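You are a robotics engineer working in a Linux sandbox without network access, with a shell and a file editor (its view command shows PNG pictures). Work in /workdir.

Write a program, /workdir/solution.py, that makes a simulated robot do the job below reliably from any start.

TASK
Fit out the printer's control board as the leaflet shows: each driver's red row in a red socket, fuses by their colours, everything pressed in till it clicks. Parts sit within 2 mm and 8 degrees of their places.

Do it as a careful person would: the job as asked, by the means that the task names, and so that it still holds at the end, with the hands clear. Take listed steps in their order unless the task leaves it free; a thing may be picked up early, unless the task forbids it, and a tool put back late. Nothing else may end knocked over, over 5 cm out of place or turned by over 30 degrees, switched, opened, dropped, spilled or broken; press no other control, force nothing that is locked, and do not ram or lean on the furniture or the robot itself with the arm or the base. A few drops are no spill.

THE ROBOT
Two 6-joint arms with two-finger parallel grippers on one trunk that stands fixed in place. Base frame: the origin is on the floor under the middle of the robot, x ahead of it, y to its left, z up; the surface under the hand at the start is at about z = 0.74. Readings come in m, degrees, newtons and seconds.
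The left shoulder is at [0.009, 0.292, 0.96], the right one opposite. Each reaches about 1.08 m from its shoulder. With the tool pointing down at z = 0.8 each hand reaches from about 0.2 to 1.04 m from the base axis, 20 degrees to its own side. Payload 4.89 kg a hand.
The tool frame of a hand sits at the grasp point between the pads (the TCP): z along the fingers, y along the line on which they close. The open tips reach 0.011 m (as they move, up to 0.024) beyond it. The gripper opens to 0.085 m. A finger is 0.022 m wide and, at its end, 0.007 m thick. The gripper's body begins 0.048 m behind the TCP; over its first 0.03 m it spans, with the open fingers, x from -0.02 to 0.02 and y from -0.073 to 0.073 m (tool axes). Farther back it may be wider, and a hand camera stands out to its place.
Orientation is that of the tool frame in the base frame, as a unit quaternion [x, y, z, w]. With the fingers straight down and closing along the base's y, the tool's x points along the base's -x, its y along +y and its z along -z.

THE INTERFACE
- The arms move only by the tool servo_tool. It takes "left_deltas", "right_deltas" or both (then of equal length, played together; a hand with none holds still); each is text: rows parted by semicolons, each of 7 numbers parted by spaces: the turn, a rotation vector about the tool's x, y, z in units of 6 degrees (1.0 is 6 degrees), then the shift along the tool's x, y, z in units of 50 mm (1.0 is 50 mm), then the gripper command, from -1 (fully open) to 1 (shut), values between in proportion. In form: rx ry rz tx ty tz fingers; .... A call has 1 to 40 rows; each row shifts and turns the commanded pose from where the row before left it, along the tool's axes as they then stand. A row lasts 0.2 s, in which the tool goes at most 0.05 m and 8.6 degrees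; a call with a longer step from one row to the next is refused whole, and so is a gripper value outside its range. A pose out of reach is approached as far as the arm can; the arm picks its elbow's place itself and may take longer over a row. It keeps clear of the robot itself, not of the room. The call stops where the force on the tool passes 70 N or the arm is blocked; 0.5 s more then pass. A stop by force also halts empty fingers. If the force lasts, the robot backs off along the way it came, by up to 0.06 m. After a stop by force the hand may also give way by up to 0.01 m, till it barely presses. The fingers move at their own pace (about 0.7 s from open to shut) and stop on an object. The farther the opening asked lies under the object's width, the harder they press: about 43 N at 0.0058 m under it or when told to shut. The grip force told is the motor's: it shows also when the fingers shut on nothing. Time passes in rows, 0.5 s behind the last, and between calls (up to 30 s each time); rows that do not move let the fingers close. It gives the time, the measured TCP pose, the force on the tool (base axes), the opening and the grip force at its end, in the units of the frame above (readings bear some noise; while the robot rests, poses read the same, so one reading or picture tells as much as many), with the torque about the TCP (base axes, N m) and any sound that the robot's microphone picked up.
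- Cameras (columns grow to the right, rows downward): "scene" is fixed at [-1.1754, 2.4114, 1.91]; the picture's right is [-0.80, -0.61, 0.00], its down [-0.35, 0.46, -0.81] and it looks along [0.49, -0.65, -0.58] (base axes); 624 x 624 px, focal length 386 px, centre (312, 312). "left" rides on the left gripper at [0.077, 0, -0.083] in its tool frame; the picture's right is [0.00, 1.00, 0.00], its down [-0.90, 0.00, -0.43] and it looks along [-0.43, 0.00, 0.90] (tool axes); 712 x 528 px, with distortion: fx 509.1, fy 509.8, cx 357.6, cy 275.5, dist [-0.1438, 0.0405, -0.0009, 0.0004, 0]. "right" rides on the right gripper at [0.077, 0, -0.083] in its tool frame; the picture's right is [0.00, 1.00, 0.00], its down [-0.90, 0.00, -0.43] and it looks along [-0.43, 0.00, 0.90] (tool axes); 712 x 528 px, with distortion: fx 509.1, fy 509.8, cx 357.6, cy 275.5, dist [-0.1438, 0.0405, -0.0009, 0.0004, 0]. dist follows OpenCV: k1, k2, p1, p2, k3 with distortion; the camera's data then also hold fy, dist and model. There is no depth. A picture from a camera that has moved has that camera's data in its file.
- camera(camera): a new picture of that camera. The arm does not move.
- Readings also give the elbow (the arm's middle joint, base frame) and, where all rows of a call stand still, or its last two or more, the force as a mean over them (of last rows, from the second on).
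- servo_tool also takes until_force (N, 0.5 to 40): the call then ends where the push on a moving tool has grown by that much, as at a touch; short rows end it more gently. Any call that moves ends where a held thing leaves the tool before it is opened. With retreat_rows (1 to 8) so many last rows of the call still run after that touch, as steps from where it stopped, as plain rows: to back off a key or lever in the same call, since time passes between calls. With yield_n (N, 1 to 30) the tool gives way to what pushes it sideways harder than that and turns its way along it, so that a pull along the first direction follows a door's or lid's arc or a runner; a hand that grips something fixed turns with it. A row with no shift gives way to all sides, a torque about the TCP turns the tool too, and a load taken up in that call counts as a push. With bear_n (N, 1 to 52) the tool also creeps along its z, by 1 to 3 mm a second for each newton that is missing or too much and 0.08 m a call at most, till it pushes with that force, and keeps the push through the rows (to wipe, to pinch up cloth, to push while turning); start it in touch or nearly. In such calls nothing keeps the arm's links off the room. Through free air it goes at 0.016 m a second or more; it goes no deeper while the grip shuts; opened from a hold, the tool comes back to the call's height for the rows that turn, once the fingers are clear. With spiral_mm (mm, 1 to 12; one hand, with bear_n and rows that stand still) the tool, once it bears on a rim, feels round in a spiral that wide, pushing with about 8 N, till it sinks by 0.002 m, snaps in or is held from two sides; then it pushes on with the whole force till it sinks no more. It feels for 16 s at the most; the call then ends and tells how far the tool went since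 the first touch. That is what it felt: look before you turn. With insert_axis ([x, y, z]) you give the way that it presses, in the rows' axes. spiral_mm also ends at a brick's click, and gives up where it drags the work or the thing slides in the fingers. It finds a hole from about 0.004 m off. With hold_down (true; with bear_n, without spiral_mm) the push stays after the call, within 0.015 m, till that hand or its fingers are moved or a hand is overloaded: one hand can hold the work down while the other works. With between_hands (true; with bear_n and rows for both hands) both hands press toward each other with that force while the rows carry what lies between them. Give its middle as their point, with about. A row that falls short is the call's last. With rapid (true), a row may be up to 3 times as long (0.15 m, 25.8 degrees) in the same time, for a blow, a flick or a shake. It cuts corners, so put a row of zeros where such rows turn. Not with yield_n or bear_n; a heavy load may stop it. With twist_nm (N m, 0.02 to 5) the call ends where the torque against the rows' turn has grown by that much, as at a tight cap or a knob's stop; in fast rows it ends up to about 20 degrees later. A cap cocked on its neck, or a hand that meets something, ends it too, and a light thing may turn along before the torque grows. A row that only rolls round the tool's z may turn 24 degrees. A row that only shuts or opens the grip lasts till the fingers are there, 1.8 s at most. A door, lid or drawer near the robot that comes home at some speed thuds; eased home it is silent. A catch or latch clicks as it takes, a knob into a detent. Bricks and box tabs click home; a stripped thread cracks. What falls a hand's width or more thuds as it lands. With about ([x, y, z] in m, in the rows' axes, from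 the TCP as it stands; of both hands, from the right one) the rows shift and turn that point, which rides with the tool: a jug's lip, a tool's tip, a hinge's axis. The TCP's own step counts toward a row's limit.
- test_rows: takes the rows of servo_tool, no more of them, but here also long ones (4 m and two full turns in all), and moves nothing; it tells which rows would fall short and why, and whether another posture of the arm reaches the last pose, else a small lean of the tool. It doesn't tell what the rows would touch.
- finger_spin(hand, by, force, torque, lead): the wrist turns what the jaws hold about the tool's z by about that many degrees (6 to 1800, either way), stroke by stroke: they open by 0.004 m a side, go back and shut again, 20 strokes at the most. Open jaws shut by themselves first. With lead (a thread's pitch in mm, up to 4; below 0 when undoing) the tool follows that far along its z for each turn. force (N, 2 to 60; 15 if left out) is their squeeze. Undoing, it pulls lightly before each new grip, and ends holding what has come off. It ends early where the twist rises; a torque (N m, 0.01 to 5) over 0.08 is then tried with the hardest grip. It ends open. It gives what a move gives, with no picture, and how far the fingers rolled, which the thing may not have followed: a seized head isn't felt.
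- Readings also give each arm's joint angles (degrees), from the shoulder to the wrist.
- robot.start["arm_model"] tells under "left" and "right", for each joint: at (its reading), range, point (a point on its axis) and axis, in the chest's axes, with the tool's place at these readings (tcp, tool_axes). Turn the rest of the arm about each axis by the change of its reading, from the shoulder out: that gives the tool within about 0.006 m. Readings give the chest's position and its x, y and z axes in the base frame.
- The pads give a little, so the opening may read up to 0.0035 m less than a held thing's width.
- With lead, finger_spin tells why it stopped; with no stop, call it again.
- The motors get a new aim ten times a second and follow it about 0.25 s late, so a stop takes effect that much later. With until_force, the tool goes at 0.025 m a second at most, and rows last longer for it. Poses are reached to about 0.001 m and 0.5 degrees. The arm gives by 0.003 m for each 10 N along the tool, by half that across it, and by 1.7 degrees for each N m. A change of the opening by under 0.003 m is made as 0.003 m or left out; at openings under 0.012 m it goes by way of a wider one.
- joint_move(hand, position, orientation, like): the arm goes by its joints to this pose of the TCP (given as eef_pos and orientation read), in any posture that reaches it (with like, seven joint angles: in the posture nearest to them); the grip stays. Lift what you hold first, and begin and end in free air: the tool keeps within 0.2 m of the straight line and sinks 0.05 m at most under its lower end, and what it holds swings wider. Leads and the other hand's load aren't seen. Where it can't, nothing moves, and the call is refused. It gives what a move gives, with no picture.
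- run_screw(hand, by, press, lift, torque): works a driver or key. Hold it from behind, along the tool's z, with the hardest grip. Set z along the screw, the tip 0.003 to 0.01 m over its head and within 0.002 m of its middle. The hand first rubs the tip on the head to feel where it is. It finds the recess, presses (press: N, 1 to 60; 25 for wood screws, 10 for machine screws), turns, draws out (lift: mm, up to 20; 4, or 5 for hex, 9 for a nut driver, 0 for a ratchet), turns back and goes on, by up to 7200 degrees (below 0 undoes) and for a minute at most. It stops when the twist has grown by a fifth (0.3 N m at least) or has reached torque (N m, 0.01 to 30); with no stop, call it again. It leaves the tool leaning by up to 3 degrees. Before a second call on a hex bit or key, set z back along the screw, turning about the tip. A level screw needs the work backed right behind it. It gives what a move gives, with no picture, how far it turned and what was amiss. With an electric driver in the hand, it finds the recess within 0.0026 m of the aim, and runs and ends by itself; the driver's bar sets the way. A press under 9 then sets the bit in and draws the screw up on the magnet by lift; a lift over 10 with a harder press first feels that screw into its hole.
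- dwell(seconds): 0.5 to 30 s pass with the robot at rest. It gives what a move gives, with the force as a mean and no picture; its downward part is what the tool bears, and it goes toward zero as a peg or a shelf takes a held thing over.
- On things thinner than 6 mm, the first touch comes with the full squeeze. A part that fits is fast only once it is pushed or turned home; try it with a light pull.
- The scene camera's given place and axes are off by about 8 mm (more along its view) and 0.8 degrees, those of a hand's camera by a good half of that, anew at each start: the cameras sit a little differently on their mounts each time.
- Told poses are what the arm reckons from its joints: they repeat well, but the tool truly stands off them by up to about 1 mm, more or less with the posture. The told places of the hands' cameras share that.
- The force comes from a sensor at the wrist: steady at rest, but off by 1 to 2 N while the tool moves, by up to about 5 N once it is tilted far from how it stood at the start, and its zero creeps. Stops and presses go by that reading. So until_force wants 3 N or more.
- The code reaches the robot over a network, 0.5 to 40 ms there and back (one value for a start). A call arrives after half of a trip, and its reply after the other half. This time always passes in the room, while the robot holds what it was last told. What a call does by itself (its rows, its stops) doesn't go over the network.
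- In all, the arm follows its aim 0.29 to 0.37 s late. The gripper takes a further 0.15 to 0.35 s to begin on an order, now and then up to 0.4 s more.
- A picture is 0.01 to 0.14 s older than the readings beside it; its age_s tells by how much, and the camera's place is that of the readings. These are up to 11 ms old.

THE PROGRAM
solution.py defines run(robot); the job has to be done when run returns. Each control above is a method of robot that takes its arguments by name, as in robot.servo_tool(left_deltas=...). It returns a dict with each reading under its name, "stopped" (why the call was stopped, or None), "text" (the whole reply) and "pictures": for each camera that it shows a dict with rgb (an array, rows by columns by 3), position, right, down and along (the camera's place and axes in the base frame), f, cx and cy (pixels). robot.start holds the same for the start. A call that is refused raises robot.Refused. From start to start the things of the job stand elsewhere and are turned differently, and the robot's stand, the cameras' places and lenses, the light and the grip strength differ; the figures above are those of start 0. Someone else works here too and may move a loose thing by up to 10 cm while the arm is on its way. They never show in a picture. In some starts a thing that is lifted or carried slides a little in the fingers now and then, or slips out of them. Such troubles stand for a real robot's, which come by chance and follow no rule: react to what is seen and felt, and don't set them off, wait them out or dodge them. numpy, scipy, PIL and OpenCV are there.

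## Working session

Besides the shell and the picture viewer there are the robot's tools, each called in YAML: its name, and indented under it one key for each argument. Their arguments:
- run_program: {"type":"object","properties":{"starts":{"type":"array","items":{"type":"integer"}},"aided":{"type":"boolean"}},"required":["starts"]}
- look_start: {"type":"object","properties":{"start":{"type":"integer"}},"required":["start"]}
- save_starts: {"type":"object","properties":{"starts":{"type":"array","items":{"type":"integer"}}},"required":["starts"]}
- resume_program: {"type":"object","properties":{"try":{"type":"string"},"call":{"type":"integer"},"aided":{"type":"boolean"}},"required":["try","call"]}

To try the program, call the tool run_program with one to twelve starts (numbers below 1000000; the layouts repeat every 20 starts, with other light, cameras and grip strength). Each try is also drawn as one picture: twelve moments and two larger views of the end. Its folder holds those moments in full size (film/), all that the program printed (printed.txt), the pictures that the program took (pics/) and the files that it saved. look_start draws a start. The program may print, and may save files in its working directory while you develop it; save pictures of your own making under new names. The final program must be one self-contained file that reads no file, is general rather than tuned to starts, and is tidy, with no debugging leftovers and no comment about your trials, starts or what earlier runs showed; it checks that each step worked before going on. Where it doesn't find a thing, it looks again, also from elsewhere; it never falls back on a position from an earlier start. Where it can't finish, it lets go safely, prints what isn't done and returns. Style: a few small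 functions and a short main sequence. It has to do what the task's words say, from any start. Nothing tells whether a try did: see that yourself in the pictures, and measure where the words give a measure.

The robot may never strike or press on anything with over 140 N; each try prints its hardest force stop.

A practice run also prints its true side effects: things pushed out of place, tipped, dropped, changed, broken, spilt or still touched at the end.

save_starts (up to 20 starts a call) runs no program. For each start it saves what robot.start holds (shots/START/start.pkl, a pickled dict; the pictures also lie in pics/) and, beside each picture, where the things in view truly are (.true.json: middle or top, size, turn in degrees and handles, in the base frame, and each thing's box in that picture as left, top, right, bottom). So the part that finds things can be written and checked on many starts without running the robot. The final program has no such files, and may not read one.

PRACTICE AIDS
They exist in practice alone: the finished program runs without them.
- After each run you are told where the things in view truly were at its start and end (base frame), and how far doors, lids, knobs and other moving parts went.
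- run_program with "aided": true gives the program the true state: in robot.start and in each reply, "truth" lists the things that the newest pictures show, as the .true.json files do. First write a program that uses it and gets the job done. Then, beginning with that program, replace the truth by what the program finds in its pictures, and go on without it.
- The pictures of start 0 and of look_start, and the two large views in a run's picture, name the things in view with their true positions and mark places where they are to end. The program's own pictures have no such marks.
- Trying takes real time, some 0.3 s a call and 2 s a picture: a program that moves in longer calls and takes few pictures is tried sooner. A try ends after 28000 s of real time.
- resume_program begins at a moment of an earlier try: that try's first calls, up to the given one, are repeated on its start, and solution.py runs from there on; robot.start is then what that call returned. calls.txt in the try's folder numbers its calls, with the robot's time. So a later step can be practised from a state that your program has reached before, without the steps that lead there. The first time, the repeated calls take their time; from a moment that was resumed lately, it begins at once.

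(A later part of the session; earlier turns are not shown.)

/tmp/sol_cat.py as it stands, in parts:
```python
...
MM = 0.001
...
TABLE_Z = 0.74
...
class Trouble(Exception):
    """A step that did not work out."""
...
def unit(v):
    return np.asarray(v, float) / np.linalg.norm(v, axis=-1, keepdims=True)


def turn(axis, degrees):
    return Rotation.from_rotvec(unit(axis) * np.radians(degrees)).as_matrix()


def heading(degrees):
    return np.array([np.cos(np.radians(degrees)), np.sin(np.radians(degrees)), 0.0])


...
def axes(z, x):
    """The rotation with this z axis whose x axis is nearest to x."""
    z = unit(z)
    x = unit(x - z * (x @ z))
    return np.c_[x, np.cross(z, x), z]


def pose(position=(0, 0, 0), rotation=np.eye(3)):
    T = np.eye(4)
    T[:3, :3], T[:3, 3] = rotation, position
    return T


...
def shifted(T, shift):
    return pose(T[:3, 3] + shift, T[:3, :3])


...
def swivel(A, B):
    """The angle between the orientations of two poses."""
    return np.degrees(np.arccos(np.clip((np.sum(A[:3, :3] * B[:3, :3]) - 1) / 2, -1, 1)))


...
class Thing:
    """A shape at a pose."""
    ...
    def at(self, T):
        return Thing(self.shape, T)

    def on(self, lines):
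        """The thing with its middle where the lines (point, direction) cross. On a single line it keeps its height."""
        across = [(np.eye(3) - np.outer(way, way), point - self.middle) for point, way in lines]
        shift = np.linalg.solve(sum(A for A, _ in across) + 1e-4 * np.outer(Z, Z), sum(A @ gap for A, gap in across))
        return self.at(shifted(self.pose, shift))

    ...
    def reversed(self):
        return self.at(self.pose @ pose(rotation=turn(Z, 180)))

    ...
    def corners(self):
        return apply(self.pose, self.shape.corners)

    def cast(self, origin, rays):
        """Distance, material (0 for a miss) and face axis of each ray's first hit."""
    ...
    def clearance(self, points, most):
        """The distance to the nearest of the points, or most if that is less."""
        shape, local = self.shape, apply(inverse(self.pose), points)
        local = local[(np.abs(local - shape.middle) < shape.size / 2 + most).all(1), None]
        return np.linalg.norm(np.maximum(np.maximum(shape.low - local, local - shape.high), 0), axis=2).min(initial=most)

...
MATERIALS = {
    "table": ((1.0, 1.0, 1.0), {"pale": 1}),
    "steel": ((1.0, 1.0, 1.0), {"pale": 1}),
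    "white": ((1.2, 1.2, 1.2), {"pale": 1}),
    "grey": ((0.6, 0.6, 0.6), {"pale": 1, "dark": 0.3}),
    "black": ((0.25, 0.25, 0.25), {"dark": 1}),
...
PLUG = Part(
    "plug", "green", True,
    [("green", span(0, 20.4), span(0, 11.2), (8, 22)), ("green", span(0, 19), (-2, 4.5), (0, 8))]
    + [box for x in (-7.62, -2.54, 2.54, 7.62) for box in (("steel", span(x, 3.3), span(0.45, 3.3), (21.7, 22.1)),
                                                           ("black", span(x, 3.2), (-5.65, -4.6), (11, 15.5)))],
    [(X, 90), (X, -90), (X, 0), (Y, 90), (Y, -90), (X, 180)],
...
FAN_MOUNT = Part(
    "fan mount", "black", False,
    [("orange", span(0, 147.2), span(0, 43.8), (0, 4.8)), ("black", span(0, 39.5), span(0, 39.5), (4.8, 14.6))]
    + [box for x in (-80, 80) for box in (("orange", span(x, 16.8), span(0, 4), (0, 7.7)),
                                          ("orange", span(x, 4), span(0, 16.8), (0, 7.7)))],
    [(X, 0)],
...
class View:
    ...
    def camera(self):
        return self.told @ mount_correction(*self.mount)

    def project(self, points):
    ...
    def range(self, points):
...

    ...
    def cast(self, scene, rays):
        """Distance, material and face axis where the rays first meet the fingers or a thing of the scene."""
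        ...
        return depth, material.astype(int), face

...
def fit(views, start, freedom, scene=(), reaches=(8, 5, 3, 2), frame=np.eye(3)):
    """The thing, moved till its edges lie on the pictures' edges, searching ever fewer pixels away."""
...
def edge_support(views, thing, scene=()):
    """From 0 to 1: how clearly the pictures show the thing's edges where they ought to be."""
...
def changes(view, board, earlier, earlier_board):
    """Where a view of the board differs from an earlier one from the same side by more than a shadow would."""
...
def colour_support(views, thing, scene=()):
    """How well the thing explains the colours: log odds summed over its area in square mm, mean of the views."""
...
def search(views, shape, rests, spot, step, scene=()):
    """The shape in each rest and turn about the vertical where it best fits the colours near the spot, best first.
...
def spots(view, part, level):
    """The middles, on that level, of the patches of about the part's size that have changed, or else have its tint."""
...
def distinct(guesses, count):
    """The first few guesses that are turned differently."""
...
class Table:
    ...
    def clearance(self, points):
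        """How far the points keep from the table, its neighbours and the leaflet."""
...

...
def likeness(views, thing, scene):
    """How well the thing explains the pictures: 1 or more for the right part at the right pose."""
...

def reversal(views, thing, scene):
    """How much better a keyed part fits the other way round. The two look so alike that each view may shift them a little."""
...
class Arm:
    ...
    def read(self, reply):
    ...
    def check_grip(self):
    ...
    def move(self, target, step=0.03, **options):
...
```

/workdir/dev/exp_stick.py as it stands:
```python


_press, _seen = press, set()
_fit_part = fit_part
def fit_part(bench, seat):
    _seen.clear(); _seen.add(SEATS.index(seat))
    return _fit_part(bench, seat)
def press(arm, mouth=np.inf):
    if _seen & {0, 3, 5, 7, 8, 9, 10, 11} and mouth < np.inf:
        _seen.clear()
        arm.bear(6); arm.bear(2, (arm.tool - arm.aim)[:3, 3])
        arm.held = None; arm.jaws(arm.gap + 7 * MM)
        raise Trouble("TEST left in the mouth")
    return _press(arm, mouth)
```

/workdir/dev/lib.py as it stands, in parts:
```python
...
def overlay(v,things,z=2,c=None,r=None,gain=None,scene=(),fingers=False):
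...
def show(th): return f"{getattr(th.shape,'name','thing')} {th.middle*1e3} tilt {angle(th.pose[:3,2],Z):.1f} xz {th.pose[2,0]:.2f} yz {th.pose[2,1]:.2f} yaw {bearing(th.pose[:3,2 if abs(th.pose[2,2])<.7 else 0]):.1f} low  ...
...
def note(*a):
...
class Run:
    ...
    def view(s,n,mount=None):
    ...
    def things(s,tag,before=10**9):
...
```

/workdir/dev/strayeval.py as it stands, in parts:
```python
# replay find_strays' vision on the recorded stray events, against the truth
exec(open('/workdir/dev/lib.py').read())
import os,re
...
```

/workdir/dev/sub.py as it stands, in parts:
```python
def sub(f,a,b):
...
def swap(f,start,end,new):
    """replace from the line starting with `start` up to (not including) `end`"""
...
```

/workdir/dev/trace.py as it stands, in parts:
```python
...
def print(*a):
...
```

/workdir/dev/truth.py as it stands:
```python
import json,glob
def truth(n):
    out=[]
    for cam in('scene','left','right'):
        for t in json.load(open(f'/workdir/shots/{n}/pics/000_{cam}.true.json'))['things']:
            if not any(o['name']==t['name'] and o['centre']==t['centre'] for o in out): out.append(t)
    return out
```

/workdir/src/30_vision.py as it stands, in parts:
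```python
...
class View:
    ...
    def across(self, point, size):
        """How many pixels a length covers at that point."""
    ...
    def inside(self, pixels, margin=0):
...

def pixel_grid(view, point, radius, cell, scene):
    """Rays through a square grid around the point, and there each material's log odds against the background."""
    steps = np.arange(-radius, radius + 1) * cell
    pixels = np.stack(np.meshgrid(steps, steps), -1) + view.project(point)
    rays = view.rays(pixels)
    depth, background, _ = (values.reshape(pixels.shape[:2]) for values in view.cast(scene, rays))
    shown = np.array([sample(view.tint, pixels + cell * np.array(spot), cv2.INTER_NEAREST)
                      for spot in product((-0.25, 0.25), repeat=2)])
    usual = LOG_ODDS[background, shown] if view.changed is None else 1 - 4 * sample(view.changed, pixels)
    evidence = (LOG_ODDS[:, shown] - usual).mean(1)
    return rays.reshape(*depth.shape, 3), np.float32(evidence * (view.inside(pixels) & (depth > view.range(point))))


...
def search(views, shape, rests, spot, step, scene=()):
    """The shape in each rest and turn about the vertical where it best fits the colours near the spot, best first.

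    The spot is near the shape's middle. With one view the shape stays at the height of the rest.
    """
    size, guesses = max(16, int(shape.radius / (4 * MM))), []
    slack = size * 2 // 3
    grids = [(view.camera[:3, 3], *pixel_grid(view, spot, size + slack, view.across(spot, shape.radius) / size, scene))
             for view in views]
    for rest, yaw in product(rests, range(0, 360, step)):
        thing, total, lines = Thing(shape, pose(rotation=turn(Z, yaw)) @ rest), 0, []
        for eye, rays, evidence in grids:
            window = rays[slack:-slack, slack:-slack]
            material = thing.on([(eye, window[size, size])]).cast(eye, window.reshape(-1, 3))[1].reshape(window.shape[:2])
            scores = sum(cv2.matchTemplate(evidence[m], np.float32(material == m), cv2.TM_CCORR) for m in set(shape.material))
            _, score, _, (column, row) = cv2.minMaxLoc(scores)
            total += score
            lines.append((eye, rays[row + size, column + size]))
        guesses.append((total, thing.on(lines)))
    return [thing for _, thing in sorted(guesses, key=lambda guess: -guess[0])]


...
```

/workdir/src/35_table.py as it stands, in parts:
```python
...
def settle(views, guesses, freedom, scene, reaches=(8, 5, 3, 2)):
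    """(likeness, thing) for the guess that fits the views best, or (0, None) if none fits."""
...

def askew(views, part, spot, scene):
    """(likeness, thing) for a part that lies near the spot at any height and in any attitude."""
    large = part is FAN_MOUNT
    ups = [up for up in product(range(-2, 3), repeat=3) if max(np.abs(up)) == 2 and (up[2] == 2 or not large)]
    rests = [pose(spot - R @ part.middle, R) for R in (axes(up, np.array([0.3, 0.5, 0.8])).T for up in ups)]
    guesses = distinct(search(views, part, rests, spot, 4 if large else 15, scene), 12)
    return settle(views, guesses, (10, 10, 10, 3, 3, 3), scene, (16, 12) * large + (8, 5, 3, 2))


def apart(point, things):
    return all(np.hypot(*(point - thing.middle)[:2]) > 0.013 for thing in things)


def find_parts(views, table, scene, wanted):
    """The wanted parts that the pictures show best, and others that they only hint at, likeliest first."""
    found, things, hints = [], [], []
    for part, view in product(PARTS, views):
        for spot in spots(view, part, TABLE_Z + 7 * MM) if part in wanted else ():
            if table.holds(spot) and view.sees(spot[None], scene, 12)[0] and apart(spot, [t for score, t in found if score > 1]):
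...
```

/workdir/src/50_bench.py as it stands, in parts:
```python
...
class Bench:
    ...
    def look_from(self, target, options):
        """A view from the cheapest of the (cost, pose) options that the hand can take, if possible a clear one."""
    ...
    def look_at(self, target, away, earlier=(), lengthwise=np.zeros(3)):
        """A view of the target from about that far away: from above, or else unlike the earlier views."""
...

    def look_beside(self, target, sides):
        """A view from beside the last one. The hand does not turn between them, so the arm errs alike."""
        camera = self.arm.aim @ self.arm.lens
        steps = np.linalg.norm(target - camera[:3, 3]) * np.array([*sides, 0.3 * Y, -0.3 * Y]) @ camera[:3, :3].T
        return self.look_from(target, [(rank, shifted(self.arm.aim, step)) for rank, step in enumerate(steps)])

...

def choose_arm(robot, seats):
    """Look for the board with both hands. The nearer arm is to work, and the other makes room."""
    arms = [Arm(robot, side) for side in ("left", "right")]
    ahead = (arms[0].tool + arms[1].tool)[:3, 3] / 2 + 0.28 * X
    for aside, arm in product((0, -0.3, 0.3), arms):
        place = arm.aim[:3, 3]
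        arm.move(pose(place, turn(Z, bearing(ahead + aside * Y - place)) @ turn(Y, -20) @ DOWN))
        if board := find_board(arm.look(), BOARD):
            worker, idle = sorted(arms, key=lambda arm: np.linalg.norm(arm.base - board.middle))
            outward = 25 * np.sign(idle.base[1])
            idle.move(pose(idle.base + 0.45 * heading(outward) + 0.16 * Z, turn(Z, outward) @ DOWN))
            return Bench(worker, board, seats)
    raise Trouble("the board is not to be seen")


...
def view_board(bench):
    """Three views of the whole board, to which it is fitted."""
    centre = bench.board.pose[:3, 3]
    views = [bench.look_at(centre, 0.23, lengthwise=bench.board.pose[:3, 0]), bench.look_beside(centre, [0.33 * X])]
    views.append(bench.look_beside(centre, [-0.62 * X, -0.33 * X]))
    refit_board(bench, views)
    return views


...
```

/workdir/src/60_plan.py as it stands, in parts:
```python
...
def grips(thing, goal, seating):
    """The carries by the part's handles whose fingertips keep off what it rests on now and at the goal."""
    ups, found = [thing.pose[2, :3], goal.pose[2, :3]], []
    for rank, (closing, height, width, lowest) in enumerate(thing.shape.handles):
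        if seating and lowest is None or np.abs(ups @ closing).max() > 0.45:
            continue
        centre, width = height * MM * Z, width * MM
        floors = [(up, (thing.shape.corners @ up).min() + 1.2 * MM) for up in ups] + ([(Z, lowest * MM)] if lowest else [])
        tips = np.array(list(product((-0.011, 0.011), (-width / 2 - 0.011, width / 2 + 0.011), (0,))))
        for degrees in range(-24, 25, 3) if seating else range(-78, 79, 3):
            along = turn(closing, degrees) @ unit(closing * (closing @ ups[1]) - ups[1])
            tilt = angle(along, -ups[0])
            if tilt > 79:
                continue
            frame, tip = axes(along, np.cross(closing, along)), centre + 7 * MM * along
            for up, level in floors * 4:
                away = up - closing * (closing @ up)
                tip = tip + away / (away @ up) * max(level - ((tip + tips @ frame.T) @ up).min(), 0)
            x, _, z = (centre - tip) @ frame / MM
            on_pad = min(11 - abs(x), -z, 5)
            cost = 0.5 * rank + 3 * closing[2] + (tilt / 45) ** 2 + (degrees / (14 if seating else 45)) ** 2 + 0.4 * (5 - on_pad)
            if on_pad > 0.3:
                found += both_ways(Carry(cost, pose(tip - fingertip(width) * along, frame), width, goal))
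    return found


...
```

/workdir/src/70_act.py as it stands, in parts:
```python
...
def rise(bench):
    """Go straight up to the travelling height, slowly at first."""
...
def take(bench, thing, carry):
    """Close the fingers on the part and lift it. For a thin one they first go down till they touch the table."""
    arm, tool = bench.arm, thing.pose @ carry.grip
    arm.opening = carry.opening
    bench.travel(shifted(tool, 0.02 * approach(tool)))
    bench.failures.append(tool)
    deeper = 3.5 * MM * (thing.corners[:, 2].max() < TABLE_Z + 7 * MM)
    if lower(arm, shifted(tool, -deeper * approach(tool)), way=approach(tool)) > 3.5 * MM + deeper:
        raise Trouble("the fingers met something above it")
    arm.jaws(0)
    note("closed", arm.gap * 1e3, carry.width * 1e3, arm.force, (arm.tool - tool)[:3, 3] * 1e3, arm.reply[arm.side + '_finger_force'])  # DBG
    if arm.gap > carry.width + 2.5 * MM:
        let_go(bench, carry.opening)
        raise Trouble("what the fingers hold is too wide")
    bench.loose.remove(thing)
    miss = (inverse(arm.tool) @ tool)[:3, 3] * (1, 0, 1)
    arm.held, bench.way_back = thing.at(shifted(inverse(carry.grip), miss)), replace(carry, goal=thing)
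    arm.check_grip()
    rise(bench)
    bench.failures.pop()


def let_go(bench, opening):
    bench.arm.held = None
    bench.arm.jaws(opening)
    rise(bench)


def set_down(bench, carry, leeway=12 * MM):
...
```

View /workdir/v/a.png

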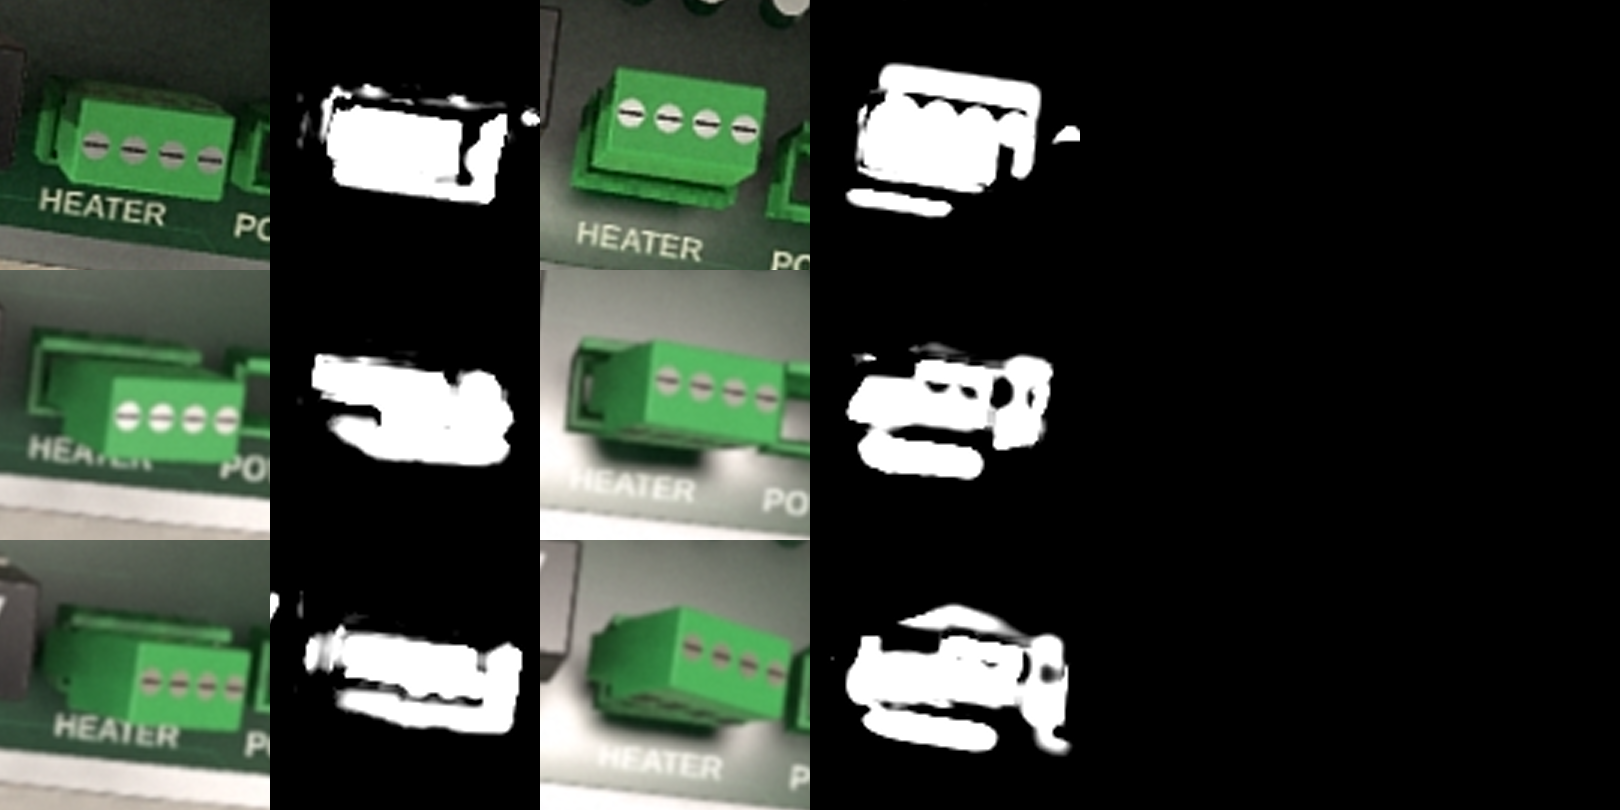

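```bash
cd /workdir; cat dev/lib.py dev/sub.py; ls runs | tail -20
```

```text
import glob,sys,pickle,time,json
sys.path.insert(0,'/workdir/dev')
_src=''.join(open(f).read() for f in sorted(glob.glob('/workdir/src/[0-9]*.py')))
open('/tmp/sol_cat.py','w').write(_src)
exec(compile(_src,'/tmp/sol_cat.py','exec'))
from view import sheet,crop
from truth import truth
np.set_printoptions(precision=2,suppress=True,linewidth=170)
CAM=pose([0.077,0,-0.083],axes(np.array([-0.43,0,0.9028]),Y))
def told_pose(picture): return pose(picture["position"], axes(picture["along"], np.array(picture["right"])))
def mkview(p,mount,gap=0.085,lens=CAM,tool=None):
    v=View(p,told_pose(p)@inverse(lens) if tool is None else tool,lens,mount,gap);v.raw=p['rgb'];return v
def overlay(v,things,z=2,c=None,r=None,gain=None,scene=(),fingers=False):
    im=np.clip(v.rgb*(gain or 170),0,255).astype(np.uint8)
    if c is None: o=np.zeros(2);im=cv2.resize(im,None,fx=z,fy=z,interpolation=cv2.INTER_CUBIC if z>=1 else cv2.INTER_AREA)
    else: o=np.array(c)-r;im=crop(im,c,r,z)
    for th in list(things)+[v.fingers]*fingers:
        P=th.shape.outline[0] if th is v.fingers else find_edges(v,th,2,[s for s in scene if s is not th])[0]
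        for u in (v.project(apply(th.pose,P))-o)*z+(z-1)/2:
            if 0<=u[0]<im.shape[1]-1 and 0<=u[1]<im.shape[0]-1: im[int(round(u[1])),int(round(u[0]))]=(0,255,255) if th is v.fingers else (255,0,255)
    return im
PAL=np.array([(200,200,200),(0,0,0),(255,0,0),(255,140,0),(255,255,0),(0,200,0),(0,80,255)],np.uint8)
def show(th): return f"{getattr(th.shape,'name','thing')} {th.middle*1e3} tilt {angle(th.pose[:3,2],Z):.1f} xz {th.pose[2,0]:.2f} yz {th.pose[2,1]:.2f} yaw {bearing(th.pose[:3,2 if abs(th.pose[2,2])<.7 else 0]):.1f} low {th.corners[:,2].min()*1e3-740:.1f}"
VERBOSE=[False]
def note(*a):
    if VERBOSE[0]: print(*[round(float(x), 3) if isinstance(x, (float, np.floating)) else x for x in a])
def keep(*a,**k): pass
class Run:
    def __init__(s,name):
        s.dir=glob.glob(f'/workdir/runs/{name}*')[0];s.log=pickle.load(open(s.dir+'/trace.pkl','rb'));s.calls=s.log['calls'];s.ns=[v['n'] for v in s.log['views']]
        s.start=int(s.dir.split('start')[1].split('_')[0])
    def view(s,n,mount=None):
        v=[v for v in s.log['views'] if v['n']==n][0];f=sorted([f for f in glob.glob(s.dir+'/pics/*.png') if '/000_' not in f],key=lambda f:int(f.split('/')[-1].split('_')[0]))[s.ns.index(n)]
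        p=json.load(open(f[:-3]+'json'));p['rgb']=cv2.imread(f)[...,::-1].copy()
        w=mkview(p,v['mount'] if mount is None else mount,v['gap'],v['lens'],v.get('tool'));w.n=n;return w
    def things(s,tag,before=10**9):
        n=[n for n in s.log['notes'] if n[1]==tag and n[0]<=before][-1];by={p.name:p for p in PARTS}
        return [Thing(by.get(nm) or Shape(b),T) for nm,b,T in n[2]]
def sub(f,a,b):
    f='/workdir/src/'+f; s=open(f).read(); assert s.count(a)==1,(f,a,s.count(a)); open(f,'w').write(s.replace(a,b))
def swap(f,start,end,new):
    """replace from the line starting with `start` up to (not including) `end`"""
    f='/workdir/src/'+f; s=open(f).read(); assert s.count(start)==1,(f,start,s.count(start)); a=s.index(start); b=s.index(end,a+1) if end else len(s)
    open(f,'w').write(s[:a]+new+s[b:])
028_start25
028_start32
028_start34
029_start24
029_start26
029_start28
029_start32
029_start33
029_start35
030_start26
031_start10
031_start17
031_start18
031_start19
031_start26
031_start3
032_start26
033_start26
034_start12
034_start13
```

```bash
cd /workdir; cat > /tmp/e.py <<'E'
exec(open('dev/sub.py').read())
swap('35_table.py','def askew','def apart','''def askew(views, part, spot, scene):
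    """(likeness, thing) for a part that lies near the spot at any height and in any attitude.

    Colours tell the distance poorly, so a doubtful fit is repeated from nearer by.
    """
    large, best = part is FAN_MOUNT, (0, None)
    ups = [up for up in product(range(-2, 3), repeat=3) if max(np.abs(up)) == 2 and (up[2] == 2 or not large)]
    rests = [pose(spot - R @ part.middle, R) for R in (axes(up, np.array([0.3, 0.5, 0.8])).T for up in ups)]
    guesses = distinct(search(views, part, rests, spot, 4 if large else 15, scene), 12)
    for nearer in np.outer((0, 5 * MM, 10 * MM), unit(views[0].camera[:3, 3] - spot)):
        if best[0] < 0.8:
            starts = [guess.at(shifted(guess.pose, nearer)) for guess in guesses]
            found = settle(views, starts, (10, 10, 10, 3, 3, 3), scene, (16, 12) * large + (8, 5, 3, 2))
            best = max(best, found, key=lambda pair: pair[0])
    return best


''')
E
python3 /tmp/e.py; ONLY=plug timeout 560 python3 dev/strayeval.py '034*' '031*' 2>&1 | cut -c1-260
```

```text
031_start17 823 plug true [0.771, -0.16, 0.811] 83.0 1 | [ 0.44  0.13 -0.44] tilt 4 yaw -96 like 0.66; 33s
031_start17 895 plug true [0.768, -0.162, 0.808] -100.0 22 | [ 0.36 -0.04  0.81] tilt 24 yaw -99 like 0.90; 22s
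034_start12 1413 plug true [0.825, -0.149, 0.811] 175.0 14 | [-0.08 -0.08  1.31] tilt 14 yaw 174 like 0.91; 23s
034_start12 1547 plug true [0.802, -0.147, 0.81] 175.0 26 | [-0.32  0.55  1.83] tilt 26 yaw 175 like 0.99; 21s
034_start13 1036 plug true [0.776, -0.174, 0.81] -96.0 18 | [ 2.86 -0.94  1.59] tilt 144 yaw -101 like 0.58; 31s
034_start13 1088 plug true [0.777, -0.179, 0.809] -100.0 29 | [ 1.29 -2.4  -5.69] tilt 26 yaw 81 like 0.58; 33s
```

```bash
cd /workdir; cat > dev/plugcase.py <<'E'
exec(open('/workdir/dev/lib.py').read())
cases=[('031_start17',823,(0.771,-0.16,0.811),83,1),('034_start13',1036,(0.776,-0.174,0.81),-96,18),('034_start13',1088,(0.777,-0.179,0.809),-100,29)]
data=[]
for name,n,c,yaw,tilt in cases:
    R=Run(name); more=[m for k,t,_,m in R.log['notes'] if t=='strays' and k==n][0]
    board=R.things('strays',n)[0]; eb=R.things('watch',n)[0]
    views=[R.view(m) for m in more['ns']]
    for v,m in zip(views,more['earlier']): v.changed=changes(v,board,R.view(m),eb)
    out=[]
    for a in range(0,360,30):
        Rm=turn(heading(a),tilt)@turn(Z,yaw); g=Thing(PLUG,pose(np.array(c)-Rm@PLUG.middle,Rm))
        f=fit(views,g,(10,10,10,3,3,3),[board]); out.append((likeness(views,f,[board]),f))
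    s,f=max(out,key=lambda p:p[0]); print(name,n,round(s,2),round(edge_support(views,f,[board]),2),show(f),f.pose[:3,2],'rev',round(reversal(views,f,[board]),3))
    sp=[s for s in spots(views[0],PLUG,board.pose[2,3]+.012) if board.clearance(s[None]-.02*Z,1)<PLUG.radius/2]
    print('  spots',[(s-f.middle)*1e3 for s in sp])
    ups = [up for up in product(range(-2, 3), repeat=3) if max(np.abs(up)) == 2]
    spot=min(sp,key=lambda s:np.linalg.norm(s-f.middle))
    rests = [pose(spot - Rr @ PLUG.middle, Rr) for Rr in (axes(up, np.array([0.3, 0.5, 0.8])).T for up in ups)]
    G=search(views,PLUG,rests,spot,15,[board])
    for g in distinct(G,12): print('   ',round(swivel(g.pose,f.pose)),round(swivel(g.reversed.pose,f.pose)),(g.middle-f.middle)*1e3, round(colour_support(views,g,[board])))
    print('  true colour',round(colour_support(views,f,[board])), 'rank of first near', [k for k,g in enumerate(G) if swivel(g.pose,f.pose)<15][:3])
    data.append((views,board,f,spot))
E
timeout 560 python3 dev/plugcase.py 2>&1 | cut -c1-200
```

```text
031_start17 823 0.77 0.61 plug [ 771.14 -159.58  811.86] tilt 0.4 xz -0.00 yz -0.00 yaw 83.0 low 60.7 [-0.  0.  1.] rev -0.081
  spots [array([-3.22, -2.17, -6.28])]
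    180 153 [  2.22  -2.32 -13.82] -14
    172 8 [  1.47  -1.6  -12.88] -5
    136 161 [  1.68  -0.3  -11.32] -23
    118 159 [  1.57  -2.75 -13.97] -29
    91 174 [  1.77  -1.43 -12.39] -19
    7 173 [  2.16  -1.75 -13.29] -4
    98 150 [  1.43  -1.02 -12.31] -22
    180 154 [  1.72  -1.49 -11.51] -51
    177 90 [  1.33  -0.54 -10.96] 8
    69 164 [  1.17  -1.76 -13.34] -69
    90 173 [  1.47  -1.6  -12.88] -6
    176 116 [  1.2   -2.96 -13.54] -22
  true colour 472 rank of first near [7, 10]
034_start13 1036 0.71 0.56 plug [ 775.88 -174.25  811.4 ] tilt 17.0 xz -0.29 yz -0.03 yaw -95.4 low 57.9 [ 0.   -0.29  0.96] rev -0.098
  spots [array([-1.42, -1.99, -5.36])]
    10 177 [  2.79   0.75 -10.3 ] 59
    100 175 [  1.49  -0.03 -10.48] 81
    162 119 [  2.48  -0.06 -10.52] 84
    172 154 [  2.23  -1.32 -12.06] -23
    176 11 [  3.13   0.34 -10.42] 43
    160 170 [  2.91  -1.48 -12.53] 52
    134 164 [  2.28  -2.45 -13.18] 3
    137 178 [  1.84  -0.45 -10.57] 52
    176 152 [  2.23  -1.32 -12.06] 64
    47 176 [  2.19  -0.76 -11.52] 31
    152 175 [  1.55  -1.13 -11.5 ] 67
    175 73 [  2.23  -1.32 -12.06] 50
  true colour 464 rank of first near [0, 6]
034_start13 1088 0.77 0.61 plug [ 777.36 -179.24  811.02] tilt 28.1 xz -0.47 yz -0.05 yaw -100.2 low 56.6 [-0.03 -0.47  0.88] rev -0.101
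  spots [array([-1.57, -2.97, -4.86])]
    164 164 [  2.52  -3.97 -13.59] 28
    3 179 [  2.72  -2.08 -11.49] 7
    158 92 [  3.1   -2.4  -12.37] -21
    89 173 [  1.69  -1.47 -10.89] 1
    180 3 [  3.1   -2.4  -12.37] 14
    179 179 [  1.49  -4.01 -12.7 ] 14
    178 107 [  2.66  -1.6  -10.13] 23
    144 174 [  1.11  -3.   -12.02] 19
    125 177 [  1.38  -1.68 -10.4 ] 14
    174 178 [  2.2   -4.11 -14.02] -12
    175 36 [  2.8   -3.22 -12.55] -8
    159 124 [  2.72  -1.44 -10.7 ] 13
  true colour 474 rank of first near [1]
```

```bash
cd /workdir; cat > /tmp/e.py <<'E'
exec(open('dev/sub.py').read())
sub('30_vision.py','def pixel_grid(view, point, radius, cell, scene):\n    """Rays through a square grid around the point, and there each material\'s log odds against the background."""',
 'def pixel_grid(view, point, radius, cell, scene, ahead=0.0):\n    """Rays through a square grid around the point, and there each material\'s log odds against the background.\n\n    Pixels tell nothing where the scene lies more than ahead in front of the point.\n    """')
sub('30_vision.py','(depth > view.range(point))))','(depth > view.range(point) - ahead)))')
sub('30_vision.py','''    grids = [(view.camera[:3, 3], *pixel_grid(view, spot, size + slack, view.across(spot, shape.radius) / size, scene))
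             for view in views]''','''    grids = [(view.camera[:3, 3], *pixel_grid(view, spot, size + slack, view.across(spot, shape.radius) / size, scene, 0.015))
             for view in views]''')
E
python3 /tmp/e.py; timeout 560 python3 dev/plugcase.py 2>&1 | cut -c1-200 | awk '/^03/{n=0} n++<7 || /true colour/'
```

```text
031_start17 823 0.77 0.61 plug [ 771.14 -159.58  811.86] tilt 0.4 xz -0.00 yz -0.00 yaw 83.0 low 60.7 [-0.  0.  1.] rev -0.081
  spots [array([-3.22, -2.17, -6.28])]
    180 153 [  2.22  -2.32 -13.82] -14
    172 8 [  1.47  -1.6  -12.88] -5
    118 159 [  1.57  -2.75 -13.97] -29
    98 150 [  1.43  -1.02 -12.31] -22
    136 161 [  1.68  -0.3  -11.32] -23
  true colour 472 rank of first near [8, 11]
034_start13 1036 0.71 0.56 plug [ 775.88 -174.25  811.4 ] tilt 17.0 xz -0.29 yz -0.03 yaw -95.4 low 57.9 [ 0.   -0.29  0.96] rev -0.098
  spots [array([-1.42, -1.99, -5.36])]
    10 177 [  2.82   0.2  -10.87] 58
    100 175 [  1.49  -0.03 -10.48] 81
    162 119 [  2.48  -0.06 -10.52] 84
    176 11 [  3.13   0.34 -10.42] 43
    169 159 [  1.91  -1.45 -12.49] 17
  true colour 464 rank of first near [0, 4]
034_start13 1088 0.77 0.61 plug [ 777.36 -179.24  811.02] tilt 28.1 xz -0.47 yz -0.05 yaw -100.2 low 56.6 [-0.03 -0.47  0.88] rev -0.101
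  spots [array([-1.57, -2.97, -4.86])]
    164 164 [  2.18  -4.2  -13.19] 47
    3 179 [  2.72  -2.08 -11.49] 7
    164 108 [  2.7   -1.51 -10.92] 34
    176 18 [  2.72  -2.08 -11.49] 21
    89 173 [  1.36  -1.72 -10.55] 21
  true colour 474 rank of first near [1]
```

```bash
cd /workdir; cat > /tmp/t.py <<'E'
s=open('/workdir/dev/plugcase.py').read()
s=s[:s.index('    ups = [up')]+'''
    spot=min(sp,key=lambda s:np.linalg.norm(s-f.middle))
    shape=PLUG; size=16; slack=10; tiles=[]
    for view in views:
        rays,ev=pixel_grid(view, spot, size + slack, view.across(spot, shape.radius) / size, [board],0.015); eye=view.camera[:3,3]
        window = rays[slack:-slack, slack:-slack]
        material = f.on([(eye, window[size, size])]).cast(eye, window.reshape(-1, 3))[1].reshape(window.shape[:2])
        scores = sum(cv2.matchTemplate(ev[m], np.float32(material == m), cv2.TM_CCORR) for m in set(shape.material))
        _, score, _, (column, row) = cv2.minMaxLoc(scores)
        r=rays[row+size,column+size]; d=f.middle-eye; tr=np.unravel_index((rays@unit(d)).argmax(),rays.shape[:2])
        print('   eye',eye*1e3,'miss',(d-r*(d@r))*1e3,'best',row,column,round(score),'true',tr[0]-size,tr[1]-size,round(scores[tr[0]-size,tr[1]-size]))
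        g=list(MATERIALS).index('green')
        im=np.uint8(np.clip(ev[g]*40+128,0,255)); im=cv2.resize(im,(265,265),interpolation=cv2.INTER_NEAREST); im=np.dstack([im]*3)
        c=view.project(spot); rr=int(view.across(spot, shape.radius)*26/16)
        tiles+=[cv2.resize(overlay(view,[f],2,c.astype(int),rr,scene=[board]),(265,265)),im]
    data.append(np.hstack(tiles))
cv2.imwrite('/workdir/v/a.png',np.vstack(data)[...,::-1])
'''
exec(s)
E
python3 /tmp/t.py 2>&1 | cut -c1-200
```

```text
031_start17 823 0.77 0.61 plug [ 771.14 -159.58  811.86] tilt 0.4 xz -0.00 yz -0.00 yaw 83.0 low 60.7 [-0.  0.  1.] rev -0.081
  spots [array([-3.22, -2.17, -6.28])]
   eye [ 801.39 -118.78 1019.02] miss [ 0.31 -0.13 -0.02] best 8 9 622 true 8 9 622
   eye [ 733.79 -118.68 1025.62] miss [-0.44 -0.09 -0.06] best 5 9 869 true 5 9 869
   eye [ 733.19   33.72 1026.02] miss [-4.2  -7.82  5.79] best 0 0 0 true 5 14 0
034_start13 1036 0.71 0.56 plug [ 775.88 -174.25  811.4 ] tilt 17.0 xz -0.29 yz -0.03 yaw -95.4 low 57.9 [ 0.   -0.29  0.96] rev -0.098
  spots [array([-1.42, -1.99, -5.36])]
   eye [ 812.61 -136.91 1025.11] miss [-0.48  0.06  0.07] best 9 9 853 true 10 9 845
   eye [ 744.01 -137.21 1030.91] miss [0.27 0.11 0.02] best 8 9 574 true 8 9 574
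   eye [ 744.71   16.59 1032.81] miss [-6.28 -7.68  5.17] best 0 0 0 true 7 13 0
034_start13 1088 0.77 0.61 plug [ 777.36 -179.24  811.02] tilt 28.1 xz -0.47 yz -0.05 yaw -100.2 low 56.6 [-0.03 -0.47  0.88] rev -0.101
  spots [array([-1.57, -2.97, -4.86])]
   eye [ 811.99 -137.85 1024.59] miss [-0.23  0.03  0.03] best 9 8 785 true 9 8 785
   eye [ 743.99 -137.75 1030.69] miss [0.38 0.11 0.04] best 8 8 675 true 8 8 675
   eye [ 744.73   16.43 1031.52] miss [-6.01 -6.74  4.63] best 0 0 0 true 7 12 0
```

```bash
cd /workdir; cp bak/src_033/30_vision.py bak/src_033/35_table.py src/; cat > /tmp/e.py <<'E'
exec(open('dev/sub.py').read())
sub('35_table.py','''    large = part is FAN_MOUNT
''','''    large, views = part is FAN_MOUNT, [view for view in views if view.inside(view.project(spot))]
''')
sub('30_vision.py','''            total += score
            lines.append((eye, rays[row + size, column + size]))
''','''            total += score
            lines.append((eye, rays[row + size, column + size]))
''')
E
python3 /tmp/e.py; ONLY=plug timeout 560 python3 dev/strayeval.py '034*' '031*' 2>&1 | cut -c1-260
```

```text
031_start17 823 plug true [0.771, -0.16, 0.811] 83.0 1 | [0.14 0.55 0.95] tilt 0 yaw 83 like 0.76; 18s
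031_start17 895 plug true [0.768, -0.162, 0.808] -100.0 22 | [ 0.36 -0.03  0.88] tilt 24 yaw -99 like 0.90; 18s
034_start12 1413 plug true [0.825, -0.149, 0.811] 175.0 14 | [-0.08 -0.08  1.31] tilt 14 yaw 174 like 0.91; 27s
034_start12 1547 plug true [0.802, -0.147, 0.81] 175.0 26 | [-0.32  0.55  1.83] tilt 26 yaw 175 like 0.99; 27s
034_start13 1036 plug true [0.776, -0.174, 0.81] -96.0 18 | [-0.1  -0.2   1.51] tilt 17 yaw -95 like 0.71; 19s
034_start13 1088 plug true [0.777, -0.179, 0.809] -100.0 29 | [ 0.48 -0.26  2.02] tilt 28 yaw -100 like 0.76; 19s
```

```bash
cd /workdir; cat > /tmp/e.py <<'E'
exec(open('dev/sub.py').read())
sub('35_table.py','''    large, views = part is FAN_MOUNT, [view for view in views if view.inside(view.project(spot))]
''','''    large, views = part is FAN_MOUNT, views[:1] + [view for view in views[1:] if view.inside(view.project(spot), 25)]
''')
swap('50_bench.py','    def look_beside','def choose_arm','''    def look_beside(self, view, target, sides):
        """A view from beside that one. The hand does not turn between them, so the arm errs alike."""
        places = view.tool[:3, 3] + view.range(target) * np.array([*sides, 0.3 * Y, -0.3 * Y]) @ view.camera[:3, :3].T
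        return self.look_from(target, [(rank, pose(place, self.arm.aim[:3, :3])) for rank, place in enumerate(places)])

    def look_twice(self, target, away):
        view = self.look_at(target, away)
        return [view, self.look_beside(view, target, (0.45 * X, -0.45 * X))]


''')
sub('50_bench.py','''    views = [bench.look_at(centre, 0.23, lengthwise=bench.board.pose[:3, 0]), bench.look_beside(centre, [0.33 * X])]
    views.append(bench.look_beside(centre, [-0.62 * X, -0.33 * X]))
''','''    first = bench.look_at(centre, 0.23, lengthwise=bench.board.pose[:3, 0])
    views = [first] + [bench.look_beside(first, centre, (side * X, side * Y)) for side in (0.31, -0.31)]
''')
sub('60_plan.py','''        floors = [(up, (thing.shape.corners @ up).min() + 1.2 * MM) for up in ups] + ([(Z, lowest * MM)] if lowest else [])
''','''        floors = [(up, (thing.shape.corners @ up).min() + 1.2 * MM) for up in ups]
        floors += [(Z, (lowest + 2 * (not seating)) * MM)] if lowest else []
''')
sub('70_act.py','''    bench.failures.append(tool)
    deeper = 3.5 * MM * (thing.corners[:, 2].max() < TABLE_Z + 7 * MM)
''','''    bench.failures.append(tool)
    idle, deeper = arm.force, 3.5 * MM * (thing.corners[:, 2].max() < TABLE_Z + 7 * MM)
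''')
sub('70_act.py','''    arm.check_grip()
    rise(bench)
    bench.failures.pop()
''','''    arm.check_grip()
    start = arm.aim
    arm.move(shifted(start, 6 * MM * Z), 3 * MM)
    note("load", idle - arm.force)  # DBG
    if (idle - arm.force)[2] > 4:
        arm.move(start, 3 * MM)
        let_go(bench, carry.opening)
        raise Trouble("it does not come free")
    rise(bench)
    bench.failures.pop()
''')
E
python3 /tmp/e.py; sed -n '/^def take(/,/^def let_go/p' src/70_act.py; grep -n "look_beside" src/*; cat dev/tighttest.py | head -40
```

```text
def take(bench, thing, carry):
    """Close the fingers on the part and lift it. For a thin one they first go down till they touch the table."""
    arm, tool = bench.arm, thing.pose @ carry.grip
    arm.opening = carry.opening
    bench.travel(shifted(tool, 0.02 * approach(tool)))
    bench.failures.append(tool)
    idle, deeper = arm.force, 3.5 * MM * (thing.corners[:, 2].max() < TABLE_Z + 7 * MM)
    if lower(arm, shifted(tool, -deeper * approach(tool)), way=approach(tool)) > 3.5 * MM + deeper:
        raise Trouble("the fingers met something above it")
    arm.jaws(0)
    note("closed", arm.gap * 1e3, carry.width * 1e3, arm.force, (arm.tool - tool)[:3, 3] * 1e3, arm.reply[arm.side + '_finger_force'])  # DBG
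    if arm.gap > carry.width + 2.5 * MM:
        let_go(bench, carry.opening)
        raise Trouble("what the fingers hold is too wide")
    bench.loose.remove(thing)
    miss = (inverse(arm.tool) @ tool)[:3, 3] * (1, 0, 1)
    arm.held, bench.way_back = thing.at(shifted(inverse(carry.grip), miss)), replace(carry, goal=thing)
    arm.check_grip()
    start = arm.aim
    arm.move(shifted(start, 6 * MM * Z), 3 * MM)
    note("load", idle - arm.force)  # DBG
    if (idle - arm.force)[2] > 4:
        arm.move(start, 3 * MM)
        let_go(bench, carry.opening)
        raise Trouble("it does not come free")
    rise(bench)
    bench.failures.pop()


def let_go(bench, opening):
src/50_bench.py:95:    def look_beside(self, view, target, sides):
src/50_bench.py:102:        return [view, self.look_beside(view, target, (0.45 * X, -0.45 * X))]
src/50_bench.py:175:    views = [first] + [bench.look_beside(first, centre, (side * X, side * Y)) for side in (0.31, -0.31)]
# random parts resting close to the unit or the rack: is there a plan?
exec(open('dev/plantest.py').read().split("if __name__")[0])
ALL=pickle.load(open('dev/scenes.pkl','rb')); rng=np.random.default_rng(int(sys.argv[1])); bad=0; N=0
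for n in map(int,sys.argv[2:]):
    for seat in (SEATS[0],SEATS[5],SEATS[5],SEATS[8],SEATS[9]):
        b=load(n,ALL[n]); b.rack=Thing(FLAT_RACK,b.rack.pose)
        b.table.cells=apply(b.table.pose, plane(np.arange(0, b.table.back, Table.CELL), np.arange(-0.5, 0.5, Table.CELL)))
        part=seat.part; b.loose=[t for t in b.loose if PARTS.index(t.shape) in (0,) or [s.part for s in SEATS].index(t.shape)>SEATS.index(seat)]
        while True:
            rest=part.rests[rng.integers(len(part.rests))]
            c=(b.board if rng.random()<0.7 else b.rack).middle
            th=Thing(part,pose([*(c[:2]+rng.uniform(-0.14,0.14,2)),TABLE_Z],turn(Z,rng.uniform(0,360)))@rest)
            holders=Thing(Shape(RACK.boxes[1:]),b.rack.pose)
            r=th.room([b.board,holders],0.02)
            if 0.0005<r<0.012 and th.room(b.loose,0.01)>0.001 and b.board.clearance(th.middle[None],1)>0.002 and b.table.holds(th.middle): break
        b.loose.append(th); N+=1
        try: c,last=plan(b,th,seat); print(n,part.name,f'gap {r*1e3:.0f} cost {c.cost:.0f}',end='; ')
        except Trouble as e: bad+=1; print('\nFAIL',n,show(th),f'gap {r*1e3:.0f} board {th.room([b.board],0.05)*1e3:.0f} rack {th.room([holders],0.05)*1e3:.0f} loose {th.room(b.loose[:-1],0.05)*1e3:.0f} reach {np.linalg.norm(th.middle-b.arm.base):.2f}',e)
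print('\nbad',bad,'of',N)
```

```bash
cd /workdir; cp -r src bak/src_035; dev/mk.sh dev/exp_stick.py
```

```text
(no output)
```

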